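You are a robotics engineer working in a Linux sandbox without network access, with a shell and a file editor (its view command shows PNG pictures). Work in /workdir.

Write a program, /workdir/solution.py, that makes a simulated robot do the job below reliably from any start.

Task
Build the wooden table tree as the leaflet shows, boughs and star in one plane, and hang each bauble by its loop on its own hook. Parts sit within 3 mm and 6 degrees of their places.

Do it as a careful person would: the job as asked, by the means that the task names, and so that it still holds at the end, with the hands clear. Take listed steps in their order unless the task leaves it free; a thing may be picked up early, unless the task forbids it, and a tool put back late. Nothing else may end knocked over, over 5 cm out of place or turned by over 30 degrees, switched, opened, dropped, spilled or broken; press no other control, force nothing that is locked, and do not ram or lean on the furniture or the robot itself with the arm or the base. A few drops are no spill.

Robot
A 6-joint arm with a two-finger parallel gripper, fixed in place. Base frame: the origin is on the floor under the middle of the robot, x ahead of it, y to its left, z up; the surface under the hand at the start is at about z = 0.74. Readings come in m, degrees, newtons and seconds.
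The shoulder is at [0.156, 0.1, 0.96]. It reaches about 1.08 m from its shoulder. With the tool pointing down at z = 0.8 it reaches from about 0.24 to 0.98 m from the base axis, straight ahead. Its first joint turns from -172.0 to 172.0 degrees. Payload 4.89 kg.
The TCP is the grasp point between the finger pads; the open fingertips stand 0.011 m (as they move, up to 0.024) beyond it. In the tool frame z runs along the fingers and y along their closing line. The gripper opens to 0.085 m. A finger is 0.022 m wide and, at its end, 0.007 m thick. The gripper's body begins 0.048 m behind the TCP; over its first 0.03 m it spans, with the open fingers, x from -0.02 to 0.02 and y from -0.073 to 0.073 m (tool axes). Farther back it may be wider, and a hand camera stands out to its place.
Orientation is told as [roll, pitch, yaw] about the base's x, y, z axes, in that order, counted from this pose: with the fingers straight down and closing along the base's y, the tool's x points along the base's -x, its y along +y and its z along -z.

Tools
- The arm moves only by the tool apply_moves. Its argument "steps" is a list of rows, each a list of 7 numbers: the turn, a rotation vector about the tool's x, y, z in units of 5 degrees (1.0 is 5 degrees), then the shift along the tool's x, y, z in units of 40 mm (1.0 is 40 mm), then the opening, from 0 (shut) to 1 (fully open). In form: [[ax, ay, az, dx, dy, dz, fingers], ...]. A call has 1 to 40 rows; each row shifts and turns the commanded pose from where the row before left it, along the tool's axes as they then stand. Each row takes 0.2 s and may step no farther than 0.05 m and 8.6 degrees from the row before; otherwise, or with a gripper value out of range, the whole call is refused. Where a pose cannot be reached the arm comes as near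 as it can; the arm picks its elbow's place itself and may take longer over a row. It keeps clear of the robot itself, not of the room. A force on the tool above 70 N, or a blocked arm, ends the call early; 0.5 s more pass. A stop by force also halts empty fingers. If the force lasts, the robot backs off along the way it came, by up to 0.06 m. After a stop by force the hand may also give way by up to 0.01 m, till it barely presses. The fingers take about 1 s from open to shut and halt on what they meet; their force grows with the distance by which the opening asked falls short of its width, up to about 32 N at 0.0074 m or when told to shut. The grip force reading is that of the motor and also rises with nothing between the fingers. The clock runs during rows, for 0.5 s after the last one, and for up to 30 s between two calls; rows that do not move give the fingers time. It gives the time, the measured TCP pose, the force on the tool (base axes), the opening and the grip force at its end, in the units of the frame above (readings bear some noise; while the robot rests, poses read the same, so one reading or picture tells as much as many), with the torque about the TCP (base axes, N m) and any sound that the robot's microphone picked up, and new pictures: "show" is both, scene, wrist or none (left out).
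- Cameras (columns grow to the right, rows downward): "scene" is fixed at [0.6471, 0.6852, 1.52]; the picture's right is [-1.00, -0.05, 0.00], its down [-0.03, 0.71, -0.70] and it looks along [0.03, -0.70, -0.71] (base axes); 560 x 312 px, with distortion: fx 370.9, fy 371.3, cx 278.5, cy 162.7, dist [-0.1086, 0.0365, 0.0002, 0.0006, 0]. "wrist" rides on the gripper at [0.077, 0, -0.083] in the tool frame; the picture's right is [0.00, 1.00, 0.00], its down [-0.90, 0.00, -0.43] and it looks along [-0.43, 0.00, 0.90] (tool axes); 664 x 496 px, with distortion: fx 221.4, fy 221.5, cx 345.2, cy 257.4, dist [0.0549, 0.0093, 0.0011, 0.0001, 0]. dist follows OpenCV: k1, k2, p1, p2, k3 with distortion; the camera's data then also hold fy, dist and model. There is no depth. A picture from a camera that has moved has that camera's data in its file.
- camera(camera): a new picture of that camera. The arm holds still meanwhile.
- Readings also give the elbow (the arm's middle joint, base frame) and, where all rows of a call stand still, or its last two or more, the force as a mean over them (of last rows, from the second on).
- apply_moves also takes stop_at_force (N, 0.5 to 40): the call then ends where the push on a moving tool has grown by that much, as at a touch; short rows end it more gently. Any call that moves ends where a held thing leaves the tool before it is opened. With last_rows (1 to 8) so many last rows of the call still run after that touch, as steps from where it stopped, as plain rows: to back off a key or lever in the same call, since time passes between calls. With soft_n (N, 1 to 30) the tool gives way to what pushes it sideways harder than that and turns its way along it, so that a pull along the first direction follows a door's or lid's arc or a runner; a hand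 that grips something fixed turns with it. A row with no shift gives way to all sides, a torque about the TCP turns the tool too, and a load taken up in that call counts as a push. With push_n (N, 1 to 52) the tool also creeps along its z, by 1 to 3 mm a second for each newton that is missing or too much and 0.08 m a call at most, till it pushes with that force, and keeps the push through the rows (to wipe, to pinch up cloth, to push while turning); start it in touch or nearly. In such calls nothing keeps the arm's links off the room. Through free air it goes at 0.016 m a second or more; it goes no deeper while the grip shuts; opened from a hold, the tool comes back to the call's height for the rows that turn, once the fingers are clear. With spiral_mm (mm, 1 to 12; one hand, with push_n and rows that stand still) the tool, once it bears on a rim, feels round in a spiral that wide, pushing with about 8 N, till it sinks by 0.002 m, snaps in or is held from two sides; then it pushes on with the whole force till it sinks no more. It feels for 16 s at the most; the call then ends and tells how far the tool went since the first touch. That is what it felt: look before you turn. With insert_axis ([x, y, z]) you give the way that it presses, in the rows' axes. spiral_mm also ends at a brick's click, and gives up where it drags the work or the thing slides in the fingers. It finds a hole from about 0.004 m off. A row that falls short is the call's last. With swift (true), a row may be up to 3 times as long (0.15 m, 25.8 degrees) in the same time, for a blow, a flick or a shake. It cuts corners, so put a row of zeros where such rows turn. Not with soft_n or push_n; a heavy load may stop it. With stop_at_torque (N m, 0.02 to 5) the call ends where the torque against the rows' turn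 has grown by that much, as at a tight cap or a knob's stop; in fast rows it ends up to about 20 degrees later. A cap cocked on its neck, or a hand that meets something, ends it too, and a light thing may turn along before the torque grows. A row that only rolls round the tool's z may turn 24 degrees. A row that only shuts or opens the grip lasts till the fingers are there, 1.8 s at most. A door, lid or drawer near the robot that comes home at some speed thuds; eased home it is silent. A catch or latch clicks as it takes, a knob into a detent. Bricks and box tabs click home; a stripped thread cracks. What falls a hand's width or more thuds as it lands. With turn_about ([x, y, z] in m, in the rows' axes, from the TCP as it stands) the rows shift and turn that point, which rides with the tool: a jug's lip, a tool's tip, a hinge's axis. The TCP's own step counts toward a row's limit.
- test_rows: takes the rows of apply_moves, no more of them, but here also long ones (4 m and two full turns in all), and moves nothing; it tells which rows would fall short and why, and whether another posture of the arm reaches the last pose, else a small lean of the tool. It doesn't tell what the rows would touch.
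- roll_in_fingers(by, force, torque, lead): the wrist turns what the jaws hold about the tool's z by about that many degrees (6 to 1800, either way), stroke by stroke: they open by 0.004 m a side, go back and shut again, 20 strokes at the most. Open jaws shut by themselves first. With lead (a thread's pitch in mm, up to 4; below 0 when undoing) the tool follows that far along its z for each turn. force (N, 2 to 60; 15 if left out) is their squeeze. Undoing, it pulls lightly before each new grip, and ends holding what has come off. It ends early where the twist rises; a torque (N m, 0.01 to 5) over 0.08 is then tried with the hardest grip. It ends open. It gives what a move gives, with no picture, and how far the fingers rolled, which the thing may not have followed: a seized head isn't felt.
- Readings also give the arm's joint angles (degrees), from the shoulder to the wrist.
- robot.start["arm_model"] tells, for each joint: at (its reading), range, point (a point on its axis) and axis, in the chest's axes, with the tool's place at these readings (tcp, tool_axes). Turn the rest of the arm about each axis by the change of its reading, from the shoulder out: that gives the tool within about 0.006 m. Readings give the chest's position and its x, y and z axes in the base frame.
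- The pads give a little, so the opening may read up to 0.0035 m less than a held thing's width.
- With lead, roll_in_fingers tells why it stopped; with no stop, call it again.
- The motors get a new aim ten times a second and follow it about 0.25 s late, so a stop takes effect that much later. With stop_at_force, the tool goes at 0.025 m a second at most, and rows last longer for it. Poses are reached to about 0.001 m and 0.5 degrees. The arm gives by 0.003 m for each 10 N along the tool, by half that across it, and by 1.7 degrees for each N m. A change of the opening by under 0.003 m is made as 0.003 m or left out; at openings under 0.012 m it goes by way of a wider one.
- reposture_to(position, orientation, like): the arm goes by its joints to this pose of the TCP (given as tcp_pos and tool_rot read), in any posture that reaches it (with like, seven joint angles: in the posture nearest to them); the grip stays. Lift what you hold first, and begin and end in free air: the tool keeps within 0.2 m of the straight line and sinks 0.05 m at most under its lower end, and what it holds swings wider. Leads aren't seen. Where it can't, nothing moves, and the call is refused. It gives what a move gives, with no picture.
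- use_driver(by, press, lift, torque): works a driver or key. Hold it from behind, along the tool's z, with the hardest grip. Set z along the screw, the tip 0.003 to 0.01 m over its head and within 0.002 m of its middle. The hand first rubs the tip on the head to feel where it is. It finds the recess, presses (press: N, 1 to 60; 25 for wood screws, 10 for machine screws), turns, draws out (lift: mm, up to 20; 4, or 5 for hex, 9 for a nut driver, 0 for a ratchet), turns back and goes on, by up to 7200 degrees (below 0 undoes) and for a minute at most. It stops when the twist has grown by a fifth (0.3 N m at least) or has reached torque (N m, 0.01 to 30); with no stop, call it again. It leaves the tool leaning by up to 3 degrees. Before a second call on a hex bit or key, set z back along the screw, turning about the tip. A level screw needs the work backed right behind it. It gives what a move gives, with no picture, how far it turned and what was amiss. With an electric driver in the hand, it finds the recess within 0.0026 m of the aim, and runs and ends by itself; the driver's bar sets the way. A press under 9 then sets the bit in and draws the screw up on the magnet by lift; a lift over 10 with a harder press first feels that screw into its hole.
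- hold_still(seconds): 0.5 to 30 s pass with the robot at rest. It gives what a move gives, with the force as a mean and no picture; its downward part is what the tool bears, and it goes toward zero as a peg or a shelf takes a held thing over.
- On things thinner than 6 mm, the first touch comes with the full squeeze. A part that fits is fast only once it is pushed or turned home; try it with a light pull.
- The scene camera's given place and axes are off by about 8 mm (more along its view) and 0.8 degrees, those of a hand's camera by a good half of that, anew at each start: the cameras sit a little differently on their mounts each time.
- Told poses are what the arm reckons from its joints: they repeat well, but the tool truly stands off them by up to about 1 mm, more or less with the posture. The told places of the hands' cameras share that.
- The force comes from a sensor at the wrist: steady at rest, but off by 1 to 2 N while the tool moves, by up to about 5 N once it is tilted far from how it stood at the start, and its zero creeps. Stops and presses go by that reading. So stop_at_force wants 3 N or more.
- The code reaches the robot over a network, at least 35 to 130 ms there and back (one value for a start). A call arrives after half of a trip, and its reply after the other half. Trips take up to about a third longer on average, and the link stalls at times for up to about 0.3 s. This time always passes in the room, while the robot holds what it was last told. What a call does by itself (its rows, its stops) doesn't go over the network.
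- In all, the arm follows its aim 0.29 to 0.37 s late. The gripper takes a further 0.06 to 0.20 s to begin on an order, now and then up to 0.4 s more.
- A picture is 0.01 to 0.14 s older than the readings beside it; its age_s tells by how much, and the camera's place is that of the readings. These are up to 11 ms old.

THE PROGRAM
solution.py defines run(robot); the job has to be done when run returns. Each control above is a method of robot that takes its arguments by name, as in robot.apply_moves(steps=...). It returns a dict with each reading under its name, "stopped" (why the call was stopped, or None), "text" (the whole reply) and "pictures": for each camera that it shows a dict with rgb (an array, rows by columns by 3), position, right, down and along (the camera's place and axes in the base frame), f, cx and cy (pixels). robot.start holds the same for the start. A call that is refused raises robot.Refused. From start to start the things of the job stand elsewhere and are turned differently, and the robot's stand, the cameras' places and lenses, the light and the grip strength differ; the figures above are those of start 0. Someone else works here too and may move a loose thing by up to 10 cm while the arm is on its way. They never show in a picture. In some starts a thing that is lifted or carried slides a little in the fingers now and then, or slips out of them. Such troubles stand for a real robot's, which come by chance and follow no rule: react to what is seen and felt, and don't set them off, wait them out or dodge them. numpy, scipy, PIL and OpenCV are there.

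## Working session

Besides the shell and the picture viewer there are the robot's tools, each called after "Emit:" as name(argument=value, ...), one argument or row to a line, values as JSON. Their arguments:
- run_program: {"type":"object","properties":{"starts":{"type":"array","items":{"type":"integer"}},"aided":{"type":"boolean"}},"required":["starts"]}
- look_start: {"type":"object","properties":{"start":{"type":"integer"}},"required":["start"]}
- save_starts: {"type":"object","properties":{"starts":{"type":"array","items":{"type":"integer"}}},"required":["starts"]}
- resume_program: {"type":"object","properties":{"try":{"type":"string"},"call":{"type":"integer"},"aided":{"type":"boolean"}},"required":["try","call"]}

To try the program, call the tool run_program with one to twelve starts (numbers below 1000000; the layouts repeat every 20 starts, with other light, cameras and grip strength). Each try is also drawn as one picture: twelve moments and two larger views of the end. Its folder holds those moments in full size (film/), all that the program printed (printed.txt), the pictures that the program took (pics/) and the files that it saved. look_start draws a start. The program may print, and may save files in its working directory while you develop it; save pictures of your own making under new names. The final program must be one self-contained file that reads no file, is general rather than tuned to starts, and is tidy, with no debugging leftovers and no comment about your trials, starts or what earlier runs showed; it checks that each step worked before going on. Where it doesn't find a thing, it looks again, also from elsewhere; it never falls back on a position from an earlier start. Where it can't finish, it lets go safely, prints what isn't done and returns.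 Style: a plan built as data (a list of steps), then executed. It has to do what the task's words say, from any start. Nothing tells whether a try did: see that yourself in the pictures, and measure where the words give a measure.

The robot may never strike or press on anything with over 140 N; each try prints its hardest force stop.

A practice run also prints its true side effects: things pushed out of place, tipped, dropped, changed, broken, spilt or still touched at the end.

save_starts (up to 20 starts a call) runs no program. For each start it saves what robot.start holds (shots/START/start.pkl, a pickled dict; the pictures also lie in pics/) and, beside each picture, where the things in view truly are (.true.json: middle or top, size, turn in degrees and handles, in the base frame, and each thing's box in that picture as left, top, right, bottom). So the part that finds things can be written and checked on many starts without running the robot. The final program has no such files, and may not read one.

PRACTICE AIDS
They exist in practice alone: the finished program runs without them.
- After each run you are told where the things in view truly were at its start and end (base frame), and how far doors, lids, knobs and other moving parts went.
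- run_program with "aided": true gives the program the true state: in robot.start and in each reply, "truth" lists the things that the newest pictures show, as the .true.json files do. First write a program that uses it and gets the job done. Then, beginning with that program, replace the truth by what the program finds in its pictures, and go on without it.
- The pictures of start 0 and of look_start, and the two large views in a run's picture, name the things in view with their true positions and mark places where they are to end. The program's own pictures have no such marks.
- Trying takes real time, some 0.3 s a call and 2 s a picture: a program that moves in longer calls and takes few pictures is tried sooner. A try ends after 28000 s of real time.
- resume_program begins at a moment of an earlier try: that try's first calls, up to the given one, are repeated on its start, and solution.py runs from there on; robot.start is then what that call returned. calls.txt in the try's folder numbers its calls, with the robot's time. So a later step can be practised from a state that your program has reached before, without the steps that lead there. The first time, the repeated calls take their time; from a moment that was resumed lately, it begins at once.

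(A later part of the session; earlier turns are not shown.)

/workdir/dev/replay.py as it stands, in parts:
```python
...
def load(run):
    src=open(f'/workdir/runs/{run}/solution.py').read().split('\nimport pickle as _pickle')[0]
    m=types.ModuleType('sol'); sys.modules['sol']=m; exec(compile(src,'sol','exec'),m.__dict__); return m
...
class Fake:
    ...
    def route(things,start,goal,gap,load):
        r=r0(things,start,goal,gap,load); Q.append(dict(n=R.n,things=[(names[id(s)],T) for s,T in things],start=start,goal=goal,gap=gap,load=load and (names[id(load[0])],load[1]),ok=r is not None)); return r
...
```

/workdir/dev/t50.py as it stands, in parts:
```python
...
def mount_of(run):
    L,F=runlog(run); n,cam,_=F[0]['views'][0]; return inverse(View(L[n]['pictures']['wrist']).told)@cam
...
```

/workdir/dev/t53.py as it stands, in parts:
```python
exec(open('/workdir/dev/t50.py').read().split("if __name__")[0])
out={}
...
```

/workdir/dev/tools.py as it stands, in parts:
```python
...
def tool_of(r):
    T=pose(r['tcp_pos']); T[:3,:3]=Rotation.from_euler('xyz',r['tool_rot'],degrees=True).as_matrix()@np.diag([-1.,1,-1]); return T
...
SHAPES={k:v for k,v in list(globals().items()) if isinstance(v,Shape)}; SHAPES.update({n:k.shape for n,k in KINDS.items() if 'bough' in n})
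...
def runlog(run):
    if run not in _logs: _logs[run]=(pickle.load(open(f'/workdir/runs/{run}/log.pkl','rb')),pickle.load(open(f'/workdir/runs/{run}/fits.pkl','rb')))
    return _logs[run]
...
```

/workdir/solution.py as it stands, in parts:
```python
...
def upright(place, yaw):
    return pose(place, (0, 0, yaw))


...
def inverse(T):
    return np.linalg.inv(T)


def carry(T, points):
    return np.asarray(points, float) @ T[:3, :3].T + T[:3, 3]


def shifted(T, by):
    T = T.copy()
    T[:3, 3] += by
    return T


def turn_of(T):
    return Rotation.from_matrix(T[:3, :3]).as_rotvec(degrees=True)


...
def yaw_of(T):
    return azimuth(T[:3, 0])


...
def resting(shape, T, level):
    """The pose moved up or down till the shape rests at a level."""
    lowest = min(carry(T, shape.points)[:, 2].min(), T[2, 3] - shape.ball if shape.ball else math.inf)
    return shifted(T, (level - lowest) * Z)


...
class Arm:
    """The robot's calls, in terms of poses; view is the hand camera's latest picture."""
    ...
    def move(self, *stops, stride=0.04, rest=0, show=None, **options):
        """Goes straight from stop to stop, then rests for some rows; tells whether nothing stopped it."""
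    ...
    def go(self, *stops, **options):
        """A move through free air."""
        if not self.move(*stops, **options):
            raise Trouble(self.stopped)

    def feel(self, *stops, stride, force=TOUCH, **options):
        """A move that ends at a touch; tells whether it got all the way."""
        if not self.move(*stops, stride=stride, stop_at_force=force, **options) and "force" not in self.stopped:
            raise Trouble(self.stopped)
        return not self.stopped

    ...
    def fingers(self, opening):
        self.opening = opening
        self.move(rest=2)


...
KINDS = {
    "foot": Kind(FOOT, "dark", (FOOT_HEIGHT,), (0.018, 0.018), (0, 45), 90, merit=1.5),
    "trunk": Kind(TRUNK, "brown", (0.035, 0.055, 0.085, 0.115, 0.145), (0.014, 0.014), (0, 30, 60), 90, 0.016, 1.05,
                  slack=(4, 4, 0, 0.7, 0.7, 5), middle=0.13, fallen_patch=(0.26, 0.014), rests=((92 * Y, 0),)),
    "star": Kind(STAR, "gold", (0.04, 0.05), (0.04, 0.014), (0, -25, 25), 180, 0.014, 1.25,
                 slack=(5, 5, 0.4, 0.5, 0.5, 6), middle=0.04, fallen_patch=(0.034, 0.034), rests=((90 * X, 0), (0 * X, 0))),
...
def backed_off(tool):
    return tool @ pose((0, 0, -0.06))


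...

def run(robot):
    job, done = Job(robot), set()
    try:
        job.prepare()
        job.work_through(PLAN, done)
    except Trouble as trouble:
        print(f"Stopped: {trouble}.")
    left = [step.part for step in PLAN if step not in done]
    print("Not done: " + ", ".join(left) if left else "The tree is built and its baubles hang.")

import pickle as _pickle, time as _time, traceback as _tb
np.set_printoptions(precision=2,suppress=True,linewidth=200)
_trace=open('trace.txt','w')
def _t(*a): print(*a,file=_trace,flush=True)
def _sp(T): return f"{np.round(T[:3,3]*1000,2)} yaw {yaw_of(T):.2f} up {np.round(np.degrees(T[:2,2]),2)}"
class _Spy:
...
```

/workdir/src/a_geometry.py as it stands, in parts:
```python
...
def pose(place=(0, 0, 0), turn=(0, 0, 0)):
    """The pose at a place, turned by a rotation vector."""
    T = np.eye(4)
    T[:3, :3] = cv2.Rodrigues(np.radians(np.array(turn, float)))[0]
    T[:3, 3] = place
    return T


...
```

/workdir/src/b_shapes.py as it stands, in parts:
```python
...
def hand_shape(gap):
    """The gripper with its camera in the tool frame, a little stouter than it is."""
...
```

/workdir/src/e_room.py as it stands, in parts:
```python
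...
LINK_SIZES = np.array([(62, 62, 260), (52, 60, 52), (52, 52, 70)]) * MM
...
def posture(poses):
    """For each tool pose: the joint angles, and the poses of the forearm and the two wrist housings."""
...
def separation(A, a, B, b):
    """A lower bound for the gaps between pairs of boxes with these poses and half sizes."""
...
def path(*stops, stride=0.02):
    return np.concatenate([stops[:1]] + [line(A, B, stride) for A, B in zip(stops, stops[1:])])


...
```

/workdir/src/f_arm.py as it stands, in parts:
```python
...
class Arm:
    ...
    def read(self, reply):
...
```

```bash
cd /workdir; grep -n "88 N" runs/028_start103/trace.txt | head -2 | cut -c1-100; n=$(grep -n "88 N" runs/028_start103/trace.txt | head -1 | cut -d: -f1); sed -n "$((n-32)),$((n+8))p" runs/028_start103/trace.txt | cut -c1-210
```

```text
308:    #139 t=460.1 15r {'show': 'wrist'} [ 501.  -161.3  885. ] F[-2.5, -0.9, -1.1] gap 0.0422 sto
309:!! take: stopped in row 10: the force on the tool passed its limit at 88 N (the readings are fro
  fit74 BAUBLE v3 sup 0.74 moved [-0.16  0.22 -0.02] [-0.03 -0.23  0.48] -> [ 401.86 -161.91  775.66] yaw -119.70 up [ 0.36 -0.16]
    #129 t=419.7 2r  [ 399.7 -165.3  794.1] F[-0.1, 0.2, 0.9] gap 0.0281   
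    #130 t=421.6 6r  [ 399.7 -165.1  843.6] F[0.1, 0.6, 0.5] gap 0.0281   
== hang red bauble 2 after #130
  way hang red bauble 2 cost 1.79 lean 25 grip [ 4.03 -0.11 18.43] att [ 16.05  23.44 171.34] 0.6s
    #131 t=431.0 40r  [787.3  17.6 962.1] F[0.1, -0.4, -0.2] gap 0.0281   
    #132 t=433.9 11r {'show': 'wrist'} [872.7  34.1 916. ] F[-0.5, 1.2, 1.2] gap 0.0281   
  fit75 BAUBLE v1 sup 0.64 moved [ 0.06 -0.15  0.89] [ 6.66 -0.19  0.69] -> [ 3.87  0.15 17.57] yaw -1.43 up [-24.26   6.44]
  fit76 BALL v1 sup 0.91 moved [-0.23 -0.11  0.02] [-0.  0. -0.] -> [ 3.97  0.11 17.48] yaw -0.68 up [-24.35  -0.21]
  fit77 BAUBLE v1 sup 0.69 moved [ 0.06 -0.02  0.08] [ 0.29 -0.21 -0.52] -> [ 3.99  0.14 17.38] yaw -0.08 up [-24.28   7.06]
  load  [ 0.06 -0.15  0.89] [ 6.66 -0.19  0.69]
  fit78 long bough v1 sup 0.82 moved [0.45 0.67 0.04] [-0.24  0.05  0.3 ] -> [728.76 -78.18 827.45] yaw -165.46 up [-0.1   0.53]
  way hang red bauble 2 cost 2.78 lean 26 grip [ 4.03  2.03 17.41] att [ 16.33  35.23 168.64] 0.4s
    #133 t=437.8 8r {'show': 'wrist'} [883.9 -32.9 834. ] F[-0.5, 1.3, 1.1] gap 0.0281   
  fit79 BAUBLE v1 sup 0.81 moved [0.08 0.08 0.28] [ 0.18 -0.24  0.19] -> [ 3.82  0.11 17.27] yaw -1.62 up [-24.47   6.62]
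  fit80 BALL v1 sup 0.89 moved [-0.03  0.08  0.18] [-0.  0. -0.] -> [ 3.76  0.09 17.41] yaw -1.43 up [-24.26   6.44]
  fit81 BAUBLE v1 sup 0.81 moved [ 0.11 -0.    0.11] [ 0.19 -0.23  0.17] -> [ 3.82  0.1  17.26] yaw -1.60 up [-24.46   6.63]
  load  [0.08 0.08 0.28] [ 0.18 -0.24  0.19]
    #134 t=441.7 15r {'stop_at_force': 3.5, 'show': 'wrist'} [851.8 -42.3 826.9] F[-0.4, 1.2, 1.0] gap 0.0281   
  fit82 BAUBLE v1 sup 0.86 moved [ 0.47 -0.41 -0.04] [-0.63 -0.24  0.51] -> [ 4.29  0.49 17.14] yaw -2.16 up [-24.73   6.  ]
  fit83 BALL v1 sup 0.86 moved [ 0.24 -0.37 -0.18] [ 0. -0.  0.] -> [ 4.14  0.45 17.36] yaw -1.62 up [-24.47   6.62]
  fit84 BAUBLE v1 sup 0.85 moved [ 0.36 -0.05  0.18] [-0.69 -0.21  0.57] -> [ 4.39  0.51 17.05] yaw -2.22 up [-24.71   5.94]
  load  [ 0.47 -0.41 -0.04] [-0.63 -0.24  0.51]
    #135 t=443.3 3r {'stop_at_force': 3.5} [851.8 -41.3 821.2] F[-0.2, 1.5, 0.8] gap 0.0281   
== let_go red bauble 2 after #135
    #136 t=444.8 2r  [851.7 -41.5 821.2] F[-0.3, 0.8, 1.5] gap 0.0426   
    #137 t=446.9 7r {'show': 'wrist'} [870.9 -57.1 876.2] F[-0.7, 1.5, 0.9] gap 0.0426   
  fit85 BAUBLE v1 sup 0.76 moved [-0.23  1.76 -1.27] [2.   0.06 2.81] -> [848.66 -45.54 799.69] yaw 17.35 up [ 0.5  -1.38]
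  way hang silver bauble 1 cost 0.18 lean 30 grip [ 4.89 -0.   18.03] att [0. 0. 0.] 0.6s
== take silver bauble 1 after #137
  way hang silver bauble 1 cost 0.18 lean 30 grip [ 4.89 -0.   18.03] att [0. 0. 0.] 0.6s
    #138 t=457.6 40r  [ 523.9 -186.8  917.7] F[3.0, -4.4, 19.6] gap 0.0422   
    #139 t=460.1 15r {'show': 'wrist'} [ 501.  -161.3  885. ] F[-2.5, -0.9, -1.1] gap 0.0422 stopped in row 10: the force on the tool passed its limit at 88 N (the readings are from after the stop); the command
!! take: stopped in row 10: the force on the tool passed its limit at 88 N (the readings are from after the stop); the commanded pose is now the measured one
  way hang silver bauble 1 cost 0.18 lean 30 grip [ 4.89 -0.   18.03] att [0. 0. 0.] 0.6s
== take silver bauble 1 after #139
  way hang silver bauble 1 cost 0.18 lean 30 grip [ 4.89 -0.   18.03] att [0. 0. 0.] 0.5s
    #140 t=463.1 7r {'show': 'wrist'} [ 445.3 -128.3  863.2] F[0.2, 0.4, 0.7] gap 0.0422   
    #141 t=464.6 4r {'show': 'wrist'} [ 477.9 -142.8  843.6] F[-0.2, 0.4, 0.9] gap 0.0422   
  fit86 BAUBLE v2 sup 0.06 moved [ 0.71 -0.97 -0.01] [-0.02 -0.11 -0.17] -> [ 478.89 -138.86  775.99] yaw -120.61 up [0.08 0.09]
== follow silver bauble 1 after #141
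```

View /workdir/runs/028_start103/film.png

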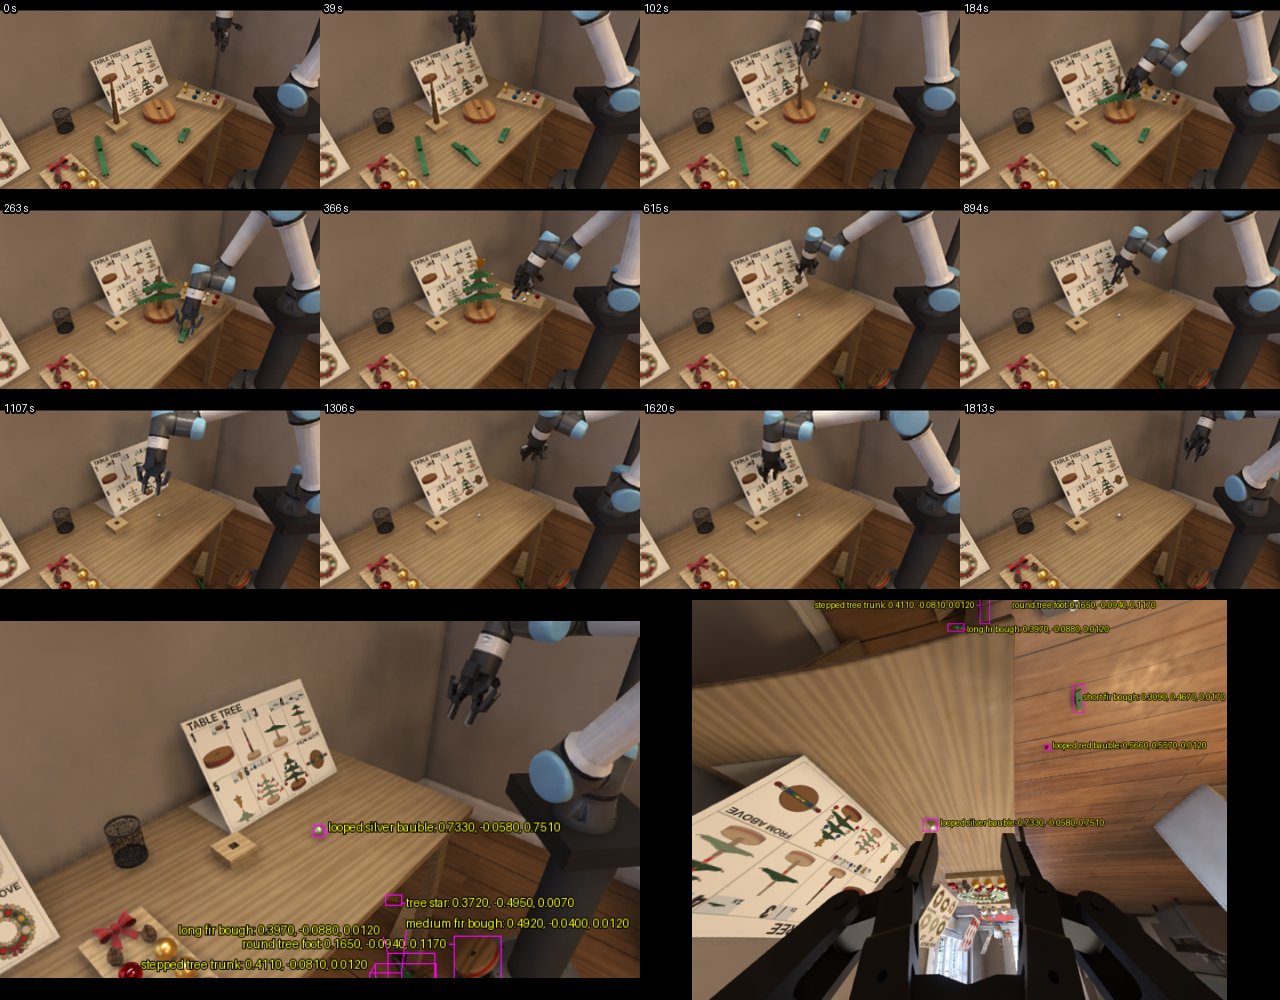

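```bash
cd /workdir && cat dev/replay.py dev/noway.py | head -60; cat > /tmp/q.py <<'E'
exec(open('/workdir/dev/tools.py').read())
L,F=runlog('028_start103')
T=tool_of(L[137]); print(L[137]['joint angles'] if 'joint angles' in L[137] else L[137].keys())
for n in (138,139):
    T=tool_of(L[n-1])
    for i,r in enumerate(L[n]['args']['steps']):
        T=T@pose(np.array(r[3:6])*.04,np.array(r[:3])*5)
        if i%2: print(n,i,np.round(T[:3,3]*1000),'z',T[:3,2],'x',T[:3,0],np.round(posture(T[None])[0][0]))
    print('end',np.round(tool_of(L[n])[:3,3]*1000),L[n]['joint angles'],L[n]['text'][:300])
E
python3 /tmp/q.py
```

```text
import sys,pickle,os,types
# replays a logged run through its own solution.py and saves every route() question
def load(run):
    src=open(f'/workdir/runs/{run}/solution.py').read().split('\nimport pickle as _pickle')[0]
    m=types.ModuleType('sol'); sys.modules['sol']=m; exec(compile(src,'sol','exec'),m.__dict__); return m
class Done(Exception): pass
class Fake:
    class Refused(Exception): pass
    def __init__(s,run): s.L=pickle.load(open(f'/workdir/runs/{run}/log.pkl','rb')); s.start=s.L[0]; s.n=0
    def __getattr__(s,name):
        def call(**kw):
            s.n+=1
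            if s.n>=len(s.L): raise Done
            return s.L[s.n]
        return call
if __name__=='__main__':
  for run in sys.argv[1:]:
    m=load(run); R=Fake(run); Q=[]; r0=m.route
    names={id(v):k for k,v in m.__dict__.items() if isinstance(v,m.Shape)}; names.update({id(k.shape):n for n,k in m.KINDS.items() if 'bough' in n})
    def route(things,start,goal,gap,load):
        r=r0(things,start,goal,gap,load); Q.append(dict(n=R.n,things=[(names[id(s)],T) for s,T in things],start=start,goal=goal,gap=gap,load=load and (names[id(load[0])],load[1]),ok=r is not None)); return r
    m.route=route
    try: m.run(R)
    except Done: pass
    pickle.dump(Q,open(f'/workdir/runs/{run}/routes.pkl','wb'))
import sys,pickle,os,types,dataclasses
sys.path.insert(0,'/workdir/dev'); from replay import Fake,Done
os.makedirs('/tmp/rp',exist_ok=True); os.chdir('/tmp/rp')
for run in sys.argv[1:]:
    m=types.ModuleType('sol'); sys.modules['sol']=m; exec(compile(open(f'/workdir/runs/{run}/solution.py').read(),'sol','exec'),m.__dict__)
    Q=[]; w0=m.Job.way
    def way(self,step):
        r=w0(self,step)
        if r is None or (step.part in self.last_seen):
            Q.append(dict(n=m.SPY.n,ok=r is not None,step=dataclasses.astuple(step),things={k:(m._names[id(s)],T) for k,(s,T) in self.things.items()},load=self.load and self.load[1],width=self.width))
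        return r
    m.Job.way=way; m._pickle=types.SimpleNamespace(dump=lambda *a:None)
    try: m.run(Fake(run))
    except Done: pass
    pickle.dump(Q,open(f'/workdir/runs/{run}/noway.pkl','wb'))
[-16.3, 72.8, 0.0, 10.0, 59.9, 80.7, 152.6]
138 1 [805. -99. 883.] z [-0.3   0.29 -0.91] x [ 0.95  0.11 -0.28] [-21.  54.  45.  77.  81. 153.]
138 3 [ 739. -141.  890.] z [-0.27  0.32 -0.91] x [ 0.96  0.03 -0.28] [-26.  44.  63.  84.  81. 153.]
138 5 [ 673. -183.  896.] z [-0.24  0.34 -0.91] x [ 0.96 -0.05 -0.28] [-32.  37.  75.  89.  81. 152.]
138 7 [ 607. -225.  903.] z [-0.21  0.36 -0.91] x [ 0.95 -0.14 -0.28] [-39.  30.  85.  92.  82. 150.]
138 9 [ 541. -267.  910.] z [-0.18  0.38 -0.91] x [ 0.94 -0.22 -0.28] [-46.  25.  92.  93.  83. 148.]
138 11 [ 540. -264.  910.] z [-0.24  0.34 -0.91] x [ 0.95 -0.1  -0.28] [-45.  25.  91.  92.  86. 143.]
138 13 [ 539. -258.  910.] z [-0.33  0.25 -0.91] x [ 0.94  0.14 -0.3 ] [-42.  26.  90.  92.  92. 133.]
138 15 [ 538. -253.  910.] z [-0.39  0.14 -0.91] x [ 0.87  0.37 -0.31] [-39.  25.  91.  93.  98. 122.]
138 17 [ 537. -247.  910.] z [-0.41  0.02 -0.91] x [ 0.75  0.58 -0.32] [-36.  24.  94.  97. 103. 111.]
138 19 [ 536. -242.  910.] z [-0.4  -0.11 -0.91] x [ 0.58  0.74 -0.34] [-33.  22.  98. 103. 108. 100.]
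138 21 [ 535. -236.  910.] z [-0.35 -0.22 -0.91] x [ 0.37  0.86 -0.35] [-31.  20. 103. 111. 112.  87.]
138 23 [ 533. -230.  910.] z [-0.26 -0.32 -0.91] x [ 0.14  0.92 -0.36] [-30.  17. 109. 121. 114.  72.]
138 25 [ 532. -225.  910.] z [-0.16 -0.39 -0.91] x [-0.09  0.92 -0.38] [-29.  14. 115. 133. 115.  57.]
138 27 [ 531. -219.  910.] z [-0.03 -0.42 -0.91] x [-0.32  0.86 -0.39] [-30.  12. 121. 144. 112.  40.]
138 29 [ 530. -213.  910.] z [ 0.1  -0.42 -0.9 ] x [-0.52  0.75 -0.4 ] [-31.  10. 126. 154. 108.  23.]
138 31 [ 529. -208.  910.] z [ 0.22 -0.37 -0.9 ] x [-0.69  0.6  -0.42] [-34.   8. 131. 162. 101.   7.]
138 33 [ 528. -202.  910.] z [ 0.33 -0.3  -0.9 ] x [-0.81  0.4  -0.43] [-38.   6. 134. 166.  92. -10.]
138 35 [ 526. -196.  910.] z [ 0.41 -0.19 -0.89] x [-0.88  0.19 -0.44] [-42.   4. 136. 166.  82. -27.]
138 37 [ 525. -191.  910.] z [ 0.45 -0.06 -0.89] x [-0.89 -0.04 -0.45] [-46.   3. 136. 161.  73. -44.]
138 39 [ 524. -185.  910.] z [ 0.46  0.07 -0.88] x [-0.85 -0.25 -0.47] [-49.   3. 134. 153.  66. -62.]
end [ 524. -187.  918.] [-48.6, 2.0, 0.0, 132.5, 148.8, 68.0, -61.8] time: 457.6
tcp_pos: [0.5239, -0.1868, 0.9177]
tool_rot: [-3.0, -25.9, 16.6]
contact_force: [3.0, -4.4, 19.6]
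wrist_torque: [0.61, 1.51, 0.08]
finger_gap: 0.0422
finger_force: 0.0
joint angles: [-48.6, 2.0, 0.0, 132.5, 148.8, 68.0, -61.8]
elbow: [0.0748, -0.006, 1.385]
joints allow a turn about the 
139 1 [ 523. -181.  918.] z [ 0.4   0.21 -0.89] x [-0.77 -0.46 -0.45] [-50.   3. 129. 138.  64. -79.]
139 3 [ 522. -176.  918.] z [ 0.33  0.33 -0.88] x [-0.63 -0.62 -0.47] [-51.   5. 124. 126.  62. -96.]
139 5 [ 520. -170.  918.] z [ 0.22  0.43 -0.87] x [-0.45 -0.75 -0.48] [ -50.    8.  118.  114.   63. -112.]
139 7 [ 505. -162.  896.] z [ 0.22  0.43 -0.87] x [-0.45 -0.75 -0.48] [ -51.    8.  123.  118.   64. -113.]
139 9 [ 475. -145.  853.] z [ 0.22  0.43 -0.87] x [-0.45 -0.75 -0.48] [ -52.    8.  130.  125.   64. -115.]
139 11 [ 456. -134.  854.] z [ 0.22  0.43 -0.87] x [-0.45 -0.75 -0.48] [ -54.    5.  134.  125.   64. -116.]
139 13 [ 436. -122.  854.] z [ 0.22  0.43 -0.87] x [-0.45 -0.75 -0.48] [ -55.    2.  137.  124.   65. -118.]
end [ 501. -161.  885.] [-49.5, 7.7, 0.0, 123.8, 121.0, 66.6, -111.6] time: 460.1
tcp_pos: [0.501, -0.1613, 0.885]
tool_rot: [1.6, -25.5, 59.6]
contact_force: [-2.5, -0.9, -1.1]
wrist_torque: [0.13, -0.15, -0.05]
finger_gap: 0.0422
finger_force: 0.0
joint angles: [-49.5, 7.7, 0.0, 123.8, 121.0, 66.6, -111.6]
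elbow: [0.102, -0.038, 1.3811]
joints allow a turn about the
```

```bash
cd /workdir && python3 dev/replay.py 028_start103 >/dev/null 2>&1; cat > /tmp/q.py <<'E'
exec(open('/workdir/dev/tools.py').read())
Q=pickle.load(open('runs/028_start103/routes.pkl','rb'))
q=[q for q in Q if q['n']==137][-1]
things=[(SHAPES[s],T) for s,T in q['things']]
stops=route(things,q['start'],q['goal'],q['gap'],None)
print([np.round(s[:3,3]*1000) for s in stops])
P=path(q['start'],*stops)[:24]
names=['fore','w1','w2']+[f'h{i}' for i in range(10)]
for T in P:
    j,links=posture(T[None]); bulk=hand_shape(round(q['gap'],3)).bulk
    boxes=list(zip(links[0],LINK_SIZES))+[(T@b,s) for b,s in bulk]
    r=[]
    for nm,(B,b) in zip(names,boxes):
        for s,W in q['things']:
            for A,a in SHAPES[s].bulk:
                r.append((separation(B[None],b[None],(W@A)[None],a[None])[0],nm,s))
    r.sort(); seen=[]; 
    for g,a,b in r:
        if (a,b) not in [x[1:] for x in seen]: seen.append((round(g*1000),a,b))
    print(np.round(T[:3,3]*1000),seen[:4])
L,F=runlog('028_start103')
for n in (137,139,140): print(n,[(t['name'][:12],np.round(t['centre'],3).tolist()) for t in L[n].get('truth',[])][:6])
print(L[138]['text'])
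E
python3 /tmp/q.py; ls runs/028_start103/film
```

```text
Still running in the background as job /tmp/bash_jobs.1000/8e7e8aa611d6 (pid 9431).
```

```bash
cat /tmp/bash_jobs.1000/8e7e8aa611d6/stdout /tmp/bash_jobs.1000/8e7e8aa611d6/stderr
```

```text
[array([ 541., -267.,  910.]), array([ 521., -168.,  910.]), array([ 478., -143.,  844.])]
[871. -57. 876.] [(17, 'h3', 'long bough'), (24, 'h0', 'long bough'), (25, 'h3', 'BAUBLE'), (26, 'h2', 'medium bough')]
[854. -68. 878.] [(9, 'h2', 'medium bough'), (13, 'h1', 'medium bough'), (14, 'h0', 'medium bough'), (22, 'h8', 'short bough')]
[838. -78. 880.] [(-4, 'h1', 'medium bough'), (5, 'h0', 'medium bough'), (7, 'h2', 'medium bough'), (18, 'h7', 'short bough')]
[821. -89. 881.] [(-2, 'h1', 'medium bough'), (2, 'h0', 'medium bough'), (4, 'h2', 'medium bough'), (14, 'h7', 'short bough')]
[805. -99. 883.] [(-8, 'h1', 'medium bough'), (-1, 'h0', 'medium bough'), (1, 'h6', 'short bough'), (4, 'h2', 'medium bough')]
[ 788. -110.  885.] [(-2, 'h1', 'medium bough'), (2, 'h0', 'medium bough'), (3, 'h2', 'medium bough'), (6, 'h6', 'short bough')]
[ 772. -120.  886.] [(-3, 'h2', 'medium bough'), (0, 'h6', 'short bough'), (4, 'h1', 'medium bough'), (5, 'h2', 'short bough')]
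[ 755. -131.  888.] [(0, 'h2', 'medium bough'), (6, 'h6', 'short bough'), (8, 'h2', 'TRUNK'), (10, 'h2', 'short bough')]
[ 739. -141.  890.] [(6, 'h2', 'medium bough'), (11, 'h2', 'TRUNK'), (12, 'h6', 'short bough'), (15, 'h2', 'short bough')]
[ 722. -152.  891.] [(11, 'h2', 'medium bough'), (18, 'h6', 'short bough'), (20, 'h2', 'short bough'), (21, 'h2', 'TRUNK')]
[ 706. -162.  893.] [(19, 'h2', 'medium bough'), (24, 'h6', 'short bough'), (25, 'h2', 'short bough'), (27, 'h0', 'medium bough')]
[ 689. -172.  895.] [(29, 'h2', 'medium bough'), (30, 'h6', 'short bough'), (31, 'h2', 'short bough'), (32, 'h0', 'medium bough')]
[ 673. -183.  896.] [(37, 'h2', 'medium bough'), (38, 'h0', 'medium bough'), (41, 'h1', 'medium bough'), (41, 'h6', 'short bough')]
[ 656. -193.  898.] [(46, 'h2', 'medium bough'), (48, 'h0', 'medium bough'), (49, 'h1', 'medium bough'), (53, 'h6', 'short bough')]
[ 640. -204.  900.] [(51, 'h2', 'medium bough'), (60, 'h0', 'medium bough'), (61, 'h1', 'medium bough'), (64, 'h0', 'long bough')]
[ 623. -214.  902.] [(62, 'h2', 'medium bough'), (73, 'h0', 'medium bough'), (73, 'h1', 'medium bough'), (74, 'h0', 'long bough')]
[ 607. -225.  903.] [(75, 'h2', 'medium bough'), (79, 'h0', 'long bough'), (86, 'h0', 'medium bough'), (86, 'h1', 'medium bough')]
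[ 590. -235.  905.] [(86, 'h0', 'long bough'), (89, 'h2', 'medium bough'), (94, 'h9', 'LEAFLET'), (94, 'h0', 'BAUBLE')]
[ 574. -246.  907.] [(91, 'h3', 'BAUBLE'), (97, 'h0', 'BAUBLE'), (98, 'h9', 'LEAFLET'), (99, 'h0', 'long bough')]
[ 557. -256.  908.] [(90, 'h3', 'BAUBLE'), (96, 'h0', 'BAUBLE'), (102, 'h9', 'LEAFLET'), (109, 'h4', 'BAUBLE')]
[ 541. -267.  910.] [(92, 'h3', 'BAUBLE'), (95, 'h0', 'BAUBLE'), (106, 'h9', 'LEAFLET'), (111, 'h4', 'BAUBLE')]
[ 540. -265.  910.] [(91, 'h3', 'BAUBLE'), (94, 'h0', 'BAUBLE'), (110, 'h9', 'LEAFLET'), (110, 'h4', 'BAUBLE')]
[ 540. -263.  910.] [(91, 'h3', 'BAUBLE'), (93, 'h0', 'BAUBLE'), (110, 'h4', 'BAUBLE'), (111, 'h3', 'BOARD')]
[ 540. -261.  910.] [(90, 'h3', 'BAUBLE'), (92, 'h0', 'BAUBLE'), (109, 'h4', 'BAUBLE'), (111, 'h1', 'BAUBLE')]
137 [('round tree f', [0.729, -0.077, 0.758]), ('stepped tree', [0.729, -0.077, 0.879]), ('tree star', [0.729, -0.077, 1.026]), ('long fir bou', [0.729, -0.077, 0.845]), ('looped red b', [0.608, -0.108, 0.81]), ('looped red b', [0.849, -0.046, 0.81])]
139 [('round tree f', [0.28, -0.099, 0.817]), ('stepped tree', [0.37, -0.189, 0.855]), ('tree star', [0.471, -0.289, 0.896]), ('long fir bou', [0.348, -0.167, 0.846]), ('looped red b', [0.22, -0.338, 0.531]), ('looped red b', [0.365, -0.085, 0.914])]
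140 [('round tree f', [0.156, -0.094, 0.121]), ('stepped tree', [0.411, -0.081, 0.012]), ('tree star', [0.372, -0.495, 0.007]), ('long fir bou', [0.397, -0.088, 0.012]), ('looped red b', [0.01, -1.112, 0.013]), ('looped red b', [0.5, 0.506, 0.014])]
time: 457.6
tcp_pos: [0.5239, -0.1868, 0.9177]
tool_rot: [-3.0, -25.9, 16.6]
contact_force: [3.0, -4.4, 19.6]
wrist_torque: [0.61, 1.51, 0.08]
finger_gap: 0.0422
finger_force: 0.0
joint angles: [-48.6, 2.0, 0.0, 132.5, 148.8, 68.0, -61.8]
elbow: [0.0748, -0.006, 1.385]
joints allow a turn about the tool's z of: [230.0, -110.0]
chest position: [-0.0003, 0.0, 0.9599]
chest axes: [[1.0, 0.0, 0.0002], [0.0, 1.0, 0.0], [-0.0002, 0.0, 1.0]]
00_0s.png
01_39s.png
02_102s.png
03_184s.png
04_263s.png
05_366s.png
06_615s.png
07_894s.png
08_1107s.png
09_1306s.png
10_1620s.png
11_1813s.png
```

```bash
cd /workdir && (for s in 92 93 94 95; do python3 dev/replay.py 028_start$s; done >/dev/null 2>&1 &) ; n=$(grep -n "== take long" runs/028_start101/trace.txt | head -1 | cut -d: -f1); sed -n "$n,\$p" runs/028_start101/trace.txt | grep -v "'show': 'wrist'} \[" | cut -c1-190 | head -90; tail -1 runs/028_start92/trace.txt
```

```text
== take long bough after #33
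  way seat long bough cost 0.78 lean 30 grip [44.28  0.   29.28] att [  0.   0. 180.] 1.5s
  fit11 long bough v2 sup 0.79 moved [0.05 0.99 0.54] [ 0.    0.   -0.11] -> [887.36 288.18 740.54] yaw 111.50 up [0. 0.]
  fit12 long bough v1 sup 0.86 moved [-0.07  0.13  0.26] [ 0.    0.   -0.06] -> [887.26 288.07 740.8 ] yaw 111.45 up [0. 0.]
  fit13 long bough v3 sup 0.81 moved [0.07 0.05 0.3 ] [ 0.    0.   -0.01] -> [887.29 288.23 740.85] yaw 111.49 up [0. 0.]
    #37 t=134.0 2r  [870.3 330.9 770.6] F[0.0, 0.5, -0.8] gap 0.024   
    #38 t=136.0 6r  [870.5 330.3 820.4] F[-0.8, 1.6, -1.9] gap 0.024   
== seat long bough after #38
  way seat long bough cost 0.01 lean 30 grip [45.93 -0.   29.55] att [  0.   0. 180.] 0.0s
!! seat: stopped in row 6: the held thing left the tool; the commanded pose is now the measured one
    #40 t=139.5 3r  [776.1 281.  936.8] F[0.0, 0.6, -1.0] gap 0.0   
== set_down long bough after #40
    #41 t=141.4 2r  [776.1 281.  936.8] F[-0.2, 0.7, -0.9] gap 0.0444   
    #42 t=143.4 6r  [762.6 307.5 988.7] F[-0.6, 0.9, -0.9] gap 0.0444   
== seek long bough after #42
== find_fallen long bough after #42
  sightings ['[797.99 304.15 740.  ] yaw 132.00 up [0. 0.]', '[797.99 205.15 766.  ] yaw 132.00 up [0. 0.]', '[695.99 142.15 766.  ] yaw 96.00 up [0. 0.]', '[689.99 199.15 766.  ] yaw 96.00 
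  sightings ['[800.99 301.15 740.  ] yaw 132.00 up [0. 0.]', '[692.99 148.15 766.  ] yaw 90.00 up [0. 0.]', '[776.99 235.15 766.  ] yaw 132.00 up [0. 0.]', '[683.99 268.15 766.  ] yaw 96.00 
  fit14 long bough v3 sup 0.86 moved [-2.22  3.36  2.24] [-0.71 -2.62  5.11] -> [805.74 308.68 752.44] yaw -46.59 up [-41.62 -39.37]
  way seat long bough None 0.1s
== take long bough after #48
  way lay long bough cost 3.47 lean 89 grip [ 0.06 28.72 17.32] att [  3.48  47.38 165.24] 6.2s
  fit15 long bough v2 sup 0.79 moved [-0.55  0.26  0.22] [ 0.06 -0.03  0.25] -> [805.2  308.93 752.7 ] yaw -46.62 up [-41.64 -39.35]
  fit16 long bough v1 sup 0.69 moved [ 0.62 -1.06  0.2 ] [-2.45 -0.08 -0.97] -> [805.48 308.33 751.65] yaw -46.73 up [-41.64 -39.24]
  fit17 long bough v3 sup 0.79 moved [ 0.18 -0.31 -0.23] [-0.28  0.06 -0.46] -> [805.5  308.96 752.39] yaw -46.56 up [-41.6  -39.39]
    #52 t=193.7 2r  [792.9 296.9 782.7] F[0.2, 0.6, 0.4] gap 0.034   
    #53 t=195.7 6r  [792.7 296.7 832.2] F[0.7, 0.2, -0.7] gap 0.034   
== lay long bough after #53
  way lay long bough cost 3.41 lean 90 grip [ 0.12 29.84 17.  ] att [  3.48  47.38 165.24] 0.5s
  fit18 long bough v2 sup 0.87 moved [ 0.76 -0.26 -0.07] [ 0.31 -0.08  0.65] -> [  0.38 -17.07  30.1 ] yaw 0.08 up [-0.08 57.29]
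  fit19 long bough v2 sup 0.91 moved [ 0.29  1.58 -0.06] [ 0.13 -0.05 -2.08] -> [  0.59 -17.06  30.25] yaw 0.05 up [-0.05 57.3 ]
  load  [ 0.76 -0.26 -0.07] [ 0.31 -0.08  0.65]
  way lay long bough cost 3.41 lean 90 grip [-0.27 30.19 16.91] att [  3.48  47.38 165.24] 0.3s
    #56 t=210.8 3r  [885.9 272.5 843. ] F[-0.8, 0.1, -1.6] gap 0.034   
    #57 t=215.7 21r {'stop_at_force': 3.5} [885.6 271.3 781.1] F[-0.3, -0.4, -1.6] gap 0.034   
== let_go long bough after #57
    #58 t=217.1 2r  [885.6 271.3 781.1] F[-0.4, -0.3, -1.2] gap 0.0392   
== seek long bough after #59
== find_fallen long bough after #59
  sightings ['[894.67 306.87 740.  ] yaw 168.00 up [0. 0.]', '[798.67 216.87 766.  ] yaw 132.00 up [0. 0.]', '[696.67 204.87 766.  ] yaw 90.00 up [0. 0.]', '[702.67 132.87 766.  ] yaw 96.00 
  sightings ['[897.67 306.87 740.  ] yaw 168.00 up [0. 0.]', '[810.67 210.87 766.  ] yaw 132.00 up [0. 0.]', '[780.67 252.87 776.  ] yaw 126.00 up [0. 0.]', '[867.67 225.87 740.  ] yaw 78.00
  fit20 long bough v3 sup 0.91 moved [ 0.43 -4.95  2.47] [0.   2.41 5.04] -> [888.29 296.06 752.89] yaw 170.41 up [ 9.54 56.5 ]
  way seat long bough None 0.0s
== take long bough after #65
  way lay long bough cost 3.41 lean 90 grip [ 0.02 28.72 16.95] att [  3.48  47.38 165.24] 2.5s
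  fit21 long bough v2 sup 0.78 moved [-0.69 -0.55  0.14] [-0.   -0.26  0.06] -> [888.99 296.08 752.34] yaw 170.15 up [ 9.8  56.45]
  fit22 long bough v1 sup 0.90 moved [ 0.66  0.1  -0.08] [ 0.08  0.12 -0.4 ] -> [888.33 296.11 752.44] yaw 170.28 up [ 9.68 56.47]
  fit23 long bough v3 sup 0.78 moved [ 0.11 -0.18 -0.09] [ 0.32  0.05 -0.4 ] -> [888.87 296.01 752.16] yaw 170.21 up [ 9.74 56.46]
    #69 t=269.6 2r  [892.3 313.1 781.7] F[0.9, 0.3, -0.4] gap 0.034   
    #70 t=271.5 6r  [892.5 312.9 831.4] F[0.6, 0.7, -0.9] gap 0.034   
== lay long bough after #70
  way lay long bough cost 3.41 lean 90 grip [-1.07 29.56 17.  ] att [  3.48  47.38 165.24] 0.4s
  fit24 long bough v2 sup 0.91 moved [0.28 0.4  0.09] [0.32 0.19 0.15] -> [  1.04 -16.91  29.17] yaw -0.19 up [ 0.18 57.29]
  load  [0.28 0.4  0.09] [0.32 0.19 0.15]
  way lay long bough cost 3.41 lean 90 grip [-1.32 29.25 16.74] att [  3.48  47.38 165.24] 0.4s
    #73 t=280.4 3r  [887.3 272.5 841.3] F[-0.4, -0.2, -2.0] gap 0.034   
    #74 t=285.1 20r {'stop_at_force': 3.5} [886.7 272.9 781.9] F[-0.3, -0.7, -1.7] gap 0.034   
== let_go long bough after #74
    #75 t=286.4 2r  [886.6 272.9 781.9] F[0.0, -0.5, -1.1] gap 0.0392   
== seek long bough after #76
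== find_fallen long bough after #76
  sightings ['[894.71 307.9  740.  ] yaw 168.00 up [0. 0.]', '[807.71 205.9  766.  ] yaw 132.00 up [0. 0.]', '[696.71 205.9  766.  ] yaw 90.00 up [0. 0.]', '[696.71 259.9  766.  ] yaw 90.00 
  sightings ['[894.71 307.9  740.  ] yaw 168.00 up [0. 0.]', '[822.71 196.9  766.  ] yaw 132.00 up [0. 0.]', '[786.71 244.9  776.  ] yaw 126.00 up [0. 0.]', '[867.71 226.9  740.  ] yaw 78.00
  fit25 long bough v3 sup 0.93 moved [ 1.   -5.03  3.19] [-0.14  2.52  5.04] -> [888.43 295.11 752.77] yaw 170.52 up [ 9.44 56.51]
  way seat long bough None 0.0s
== take long bough after #82
  way lay long bough cost 3.41 lean 90 grip [ 0.02 28.72 17.02] att [  3.48  47.38 165.24] 4.4s
  fit26 long bough v2 sup 0.84 moved [-0.41  0.01 -0.05] [ 0.64 -0.32  0.19] -> [888.83 295.   752.77] yaw 170.20 up [ 9.75 56.46]
  fit27 long bough v1 sup 0.91 moved [ 0.5  -0.74  0.17] [-0.91  0.08 -0.84] -> [888.36 295.25 752.04] yaw 170.28 up [ 9.67 56.47]
  fit28 long bough v3 sup 0.80 moved [ 0.13 -0.21 -0.07] [ 0.03  0.11 -0.43] -> [888.69 294.95 752.56] yaw 170.32 up [ 9.64 56.48]
    #86 t=340.1 2r  [892.8 312.4 781.5] F[1.3, 0.5, 0.7] gap 0.034   
    #87 t=342.1 6r  [892.5 312.1 831.1] F[0.6, -0.2, -1.3] gap 0.034   
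== lay long bough after #87
  way lay long bough cost 3.41 lean 90 grip [-1.22 29.13 17.  ] att [  3.48  47.38 165.24] 0.6s
  fit29 long bough v2 sup 0.88 moved [0.15 0.25 0.  ] [ 0.47 -0.02  0.09] -> [  1.42 -17.    28.88] yaw 0.02 up [-0.02 57.29]
  fit30 long bough v2 sup 0.88 moved [0.8  1.16 0.  ] [ 0.48 -0.03 -2.29] -> [  1.41 -17.    28.87] yaw 0.02 up [-0.02 57.29]
  load  [0.15 0.25 0.  ] [ 0.47 -0.02  0.09]
  way lay long bough cost 3.41 lean 90 grip [-1.32 29.03 16.76] att [  3.48  47.38 165.24] 1.4s
    #90 t=353.1 3r  [887.3 272.9 841.9] F[-0.3, -0.4, -2.1] gap 0.034   
    #91 t=358.1 21r {'stop_at_force': 3.5} [887.5 272.8 782.7] F[-0.8, -0.5, -1.8] gap 0.034   
== let_go long bough after #91
    #92 t=359.4 2r  [887.5 272.8 782.7] F[-0.3, -0.4, -1.1] gap 0.0392   
== seek long bough after #93
== find_fallen long bough after #93
  sightings ['[895.59 307.67 740.  ] yaw 168.00 up [0. 0.]', '[805.59 208.67 766.  ] yaw 132.00 up [0. 0.]', '[697.59 205.67 766.  ] yaw 90.00 up [0. 0.]', '[700.59 136.67 766.  ] yaw 96.00 
  sightings ['[895.59 307.67 740.  ] yaw 168.00 up [0. 0.]', '[823.59 196.67 766.  ] yaw 132.00 up [0. 0.]', '[778.59 256.67 776.  ] yaw 126.00 up [0. 0.]', '[868.59 226.67 740.  ] yaw 78.00
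  fit31 long bough v3 sup 0.91 moved [-2.79 -2.29  2.78] [-0.04  2.67  5.02] -> [888.77 294.58 752.82] yaw 170.66 up [ 9.29 56.54]
  way seat long bough None 0.2s
== take long bough after #99
  way lay long bough cost 3.41 lean 90 grip [ 0.01 28.72 16.96] att [  3.48  47.38 165.24] 8.5s
real 792s cpu 74s
```

```bash
cd /workdir && grep -n -B12 -A3 "row 5: the held" runs/028_start101/trace.txt | cut -c1-200 | head -24; grep -E "^==|^!!" runs/028_start101/trace.txt | tail -12 | cut -c1-80; grep -l "== lay .* bough" runs/02[2-7]*/trace.txt; cat dev/inject.py; ls runs/028_start101/film
```

```text
236-== take long bough after #116
237-  way lay long bough cost 3.41 lean 90 grip [ 0.03 28.72 16.92] att [  3.48  47.38 165.24] 3.5s
238-    #117 t=481.0 22r {'show': 'wrist'} [899.9 357.2 832. ] F[0.5, -0.6, 0.1] gap 0.0545   
239-    #118 t=482.6 4r {'show': 'wrist'} [891.1 313.4 831.1] F[0.2, 0.2, -0.5] gap 0.0545   
240-  fit38 long bough v2 sup 0.82 moved [-0.69  0.01 -0.11] [-0.   -0.32  0.36] -> [889.29 296.18 752.99] yaw 169.59 up [10.36 56.35]
241-    #119 t=486.6 15r {'stop_at_force': 3.5, 'show': 'wrist'} [892.5 312.6 782.8] F[0.2, 0.1, -0.1] gap 0.0545   
242-  fit39 long bough v1 sup 0.95 moved [ 0.8  -0.9  -0.07] [-0.03  0.16 -1.1 ] -> [888.48 296.25 752.09] yaw 169.75 up [10.2  56.38]
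243-  fit40 long bough v3 sup 0.83 moved [ 0.23 -0.26 -0.09] [-0.03  0.11 -0.37] -> [889.04 296.13 752.73] yaw 169.70 up [10.25 56.37]
244-    #120 t=488.7 2r  [892.5 312.5 782.9] F[0.4, 0.0, 0.0] gap 0.034   
245-    #121 t=490.6 6r  [892.5 312.6 832.5] F[0.6, -0.2, -1.4] gap 0.034   
246-== lay long bough after #121
247-  way lay long bough cost 2.57 lean 90 grip [-0.43 30.1  17.  ] att [  3.48  47.38 165.24] 0.6s
248:    #122 t=492.9 19r {'show': 'wrist'} [883.3 264.6 959.7] F[0.3, 0.5, -1.0] gap 0.0 stopped in row 5: the held thing left the tool; the commanded pose is now the measured one  
249:!! lay: stopped in row 5: the held thing left the tool; the commanded pose is now the measured one
250-    #123 t=494.2 3r  [883.1 264.3 959.6] F[0.7, 0.2, -0.8] gap 0.0   
251-== set_down long bough after #123
252-    #124 t=496.2 2r  [883.2 264.3 959.7] F[0.7, -0.1, -1.0] gap 0.054   
!! lay: stopped in row 5: the held thing left the tool; the commanded pose is no
== set_down long bough after #123
== seek long bough after #125
== find_fallen long bough after #125
== take long bough after #131
== lay long bough after #136
== let_go long bough after #140
== seek long bough after #142
== find_fallen long bough after #142
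== take long bough after #148
== lay long bough after #153
== let_go long bough after #157
runs/022_start42/trace.txt

# --- dev only: open the fingers on purpose to practise recoveries
_P={'trunk':.5,'star':.7,'bough':.25,'bauble':.15}
_inj={'armed':None,'done':set(),'rng':None}
_co=Job.close_on
def _coq(self,name,*a):
    r=_co(self,name,*a)
    if _inj['rng'] is None: _inj['rng']=np.random.default_rng(int(abs(SPY.start['tcp_pos'][0])*1e4)+int(SPY.start['pictures']['wrist']['rgb'].sum())%1000)
    rng=_inj['rng']
    if r and name not in _inj['done']:
        _inj['done'].add(name)
        if rng.random()<next(p for k,p in _P.items() if k in name):
            _inj['armed']=(name,0,1.0) if rng.random()<.4 else (name,1,rng.uniform(.1,1))
    return r
Job.close_on=_coq
def _apply(self,**kw):
    call=_Spy.__getattr__(self,'apply_moves')
    if not _inj['armed']: return call(**kw)
    name,k,share=_inj['armed']
    if k: _inj['armed']=(name,k-1,share); return call(**kw)
    _inj['armed']=None
    rows=kw['steps'][:max(1,round(len(kw['steps'])*share))]
    r=call(steps=rows); _t(f"@@ DROP {name} share {share:.2f} at {r['tcp_pos']}"); print(f"(dropped {name} {'at the lift' if share==1 else 'on the way'})")
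    w=(r['finger_gap']+.008)/.085
    call(steps=[[0]*6+[w]]*5); r=call(steps=[[0]*6+[0]]*3)
    key=name.split()[0]
    _t('@@ now',[(t['centre'],t['yaw'],t.get('tilt')) for t in call(steps=[[0]*7],show='both').get('truth',[]) if key in t['name'] and 'block' not in t['name'] and 'capless' not in t['name']])
    return dict(r,stopped='stopped in row 6: the held thing left the tool; the commanded pose is now the measured one' if r['finger_gap']<.002 else None)
_Spy.apply_moves=_apply
00_0s.png
01_26s.png
02_44s.png
03_85s.png
04_105s.png
05_151s.png
06_205s.png
07_277s.png
08_332s.png
09_432s.png
10_511s.png
11_643s.png
```

```bash
cd /workdir && python3 - <<'E'
exec(open('dev/t50.py').read().split("if __name__")[0])
m=mount_of('028_start101'); print(repr(np.round(m,6).tolist()))
L,F=runlog('028_start101'); print(np.round(F[18]['pose'],5).tolist())
open('dev/x9.py','w').write(f'''
def run(robot):
    arm=Arm(robot); arm.mount=np.array({m.tolist()}); arm.opening=0.0
    held=np.array({F[18]['pose'].tolist()}); shape=KINDS['long bough'].shape
    ROLL=32
    T=resting(shape,upright((.888,.288,.74),171)@pose(turn=ROLL*X),.74)
    tool=T@inverse(held)
    arm.go(shifted(arm.pose,.05*Z),shifted(tool,.05*Z),shifted(tool,.008*Z))
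    arm.feel(shifted(tool,-.006*Z),stride=.001,show='both')
    print('edge at',(carry(arm.pose@held,shape.points)[:,2].min()-.74)*1000,arm.reply['contact_force'],arm.reply['wrist_torque'],arm.stopped)
    tr=lambda:[(t['centre'],t['yaw'],t.get('tilt')) for t in arm.reply.get('truth',[]) if 'long' in t['name']]
    print(tr())
    arm.fingers(.039); arm.move(rest=2,show='both'); print(tr(),arm.reply['contact_force'])
    arm.go(backed_off(arm.pose),stride=.012,show='both'); print(tr())
''')
E
cat src/*.py dev/x9.py > solution.py
```

```text
[[0.999957, -0.007797, -0.004932, -0.001925], [0.007823, 0.999955, 0.005356, -0.002323], [0.00489, -0.005394, 0.999973, 0.002375], [0.0, 0.0, 0.0, 1.0]]
[[0.99999, -0.00287, -0.00134, 0.00038], [0.00136, 0.00533, 0.99998, -0.01707], [-0.00287, -0.99998, 0.00533, 0.0301], [0.0, 0.0, 0.0, 1.0]]
```

Emit:
resume_program(
  try="028_start101",
  call=53,
  aided=true,
)

```text
start 101: the program crashed; ended at 199 s after 1 calls; force stops 0; side effects: bt trunk is still touched; bt long is still touched; picture: runs/029_start101/film.png
truly, at the start (base frame, m): round tree foot middle [0.526, 0.037, 0.758], turned -34.0 degrees; stepped tree trunk middle [0.888, 0.033, 0.878], turned -116.0 degrees; tree star middle [0.475, -0.221, 0.802], turned -138.0 degrees; long fir bough middle [0.888, 0.288, 0.757], turned -69.0 degrees; looped red bauble middle [0.378, -0.07, 0.785], turned -138.0 degrees; looped red bauble middle [0.333, -0.11, 0.785], turned -138.0 degrees; medium fir bough middle [0.807, 0.21, 0.757], turned -48.0 degrees; looped silver bauble middle [0.415, -0.111, 0.785], turned -138.0 degrees; looped silver bauble middle [0.371, -0.152, 0.785], turned -138.0 degrees; short fir bough middle [0.694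, 0.175, 0.757], turned -84.0 degrees; looped blue bauble middle [0.453, -0.153, 0.785], turned -138.0 degrees; looped blue bauble middle [0.409, -0.193, 0.785], turned -138.0 degrees; dimpled bauble board middle [0.413, -0.153, 0.753], turned -138.0 degrees; tree leaflet middle [0.759, -0.269, 0.873], turned -144.0 degrees
truly, at the end (base frame, m): round tree foot middle [0.526, 0.037, 0.758], turned -34.0 degrees; stepped tree trunk middle [0.527, 0.034, 0.879], turned -124.0 degrees; tree star middle [0.475, -0.221, 0.802], turned -138.0 degrees; long fir bough middle [0.817, 0.289, 0.83], turned -107.0 degrees; looped red bauble middle [0.378, -0.07, 0.785], turned -138.0 degrees; looped red bauble middle [0.333, -0.11, 0.785], turned -138.0 degrees; medium fir bough middle [0.807, 0.21, 0.757], turned -48.0 degrees; looped silver bauble middle [0.415, -0.111, 0.785], turned -138.0 degrees; looped silver bauble middle [0.371, -0.152, 0.785], turned -138.0 degrees; short fir bough middle [0.694, 0.175, 0.757], turned -84.0 degrees; looped blue bauble middle [0.453, -0.153, 0.785], turned -138.0 degrees; looped blue bauble middle [0.409, -0.193, 0.785], turned -138.0 degrees; capless gold bauble middle [0.957, 0.403, 0.782], turned -135.0 degrees; capless gold bauble middle [0.913, 0.447, 0.782], turned -135.0 degrees; capless gold bauble middle [1.001, 0.359, 0.782], turned -135.0 degrees; stemmed pine cone middle [1.04, 0.32, 0.778], turned -135.0 degrees
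Traceback (most recent call last):
  File "solution.py", line 1769, in run
    arm.go(shifted(arm.pose,.05*Z),shifted(tool,.05*Z),shifted(tool,.008*Z))
    ~~~~~~^^^^^^^^^^^^^^^^^^^^^^^^^^^^^^^^^^^^^^^^^^^^^^^^^^^^^^^^^^^^^^^^^^
  File "solution.py", line 935, in go
    raise Trouble(self.stopped)
<run_path>.Trouble: out of reach, approached as far as the arm can
```

```bash
cd /workdir && python3 - <<'E'
s=open('dev/x9.py').read()
a=s.index("    ROLL=32"); b=s.index("    arm.feel(")
s=s[:a]+"""    ROLL=32
    T=arm.pose@held; r=turn_of(inverse(upright((0,0,0),yaw_of(T)))@T)[0]; print('roll',r)
    tool=resting(shape,T@pose(turn=(np.sign(r)*ROLL-r)*X),.74)@inverse(held)
    arm.go(shifted(tool,.05*Z),shifted(tool,.008*Z))
"""+s[b:]
open('dev/x9.py','w').write(s)
E
cat src/*.py dev/x9.py > solution.py
```

```text
(no output)
```

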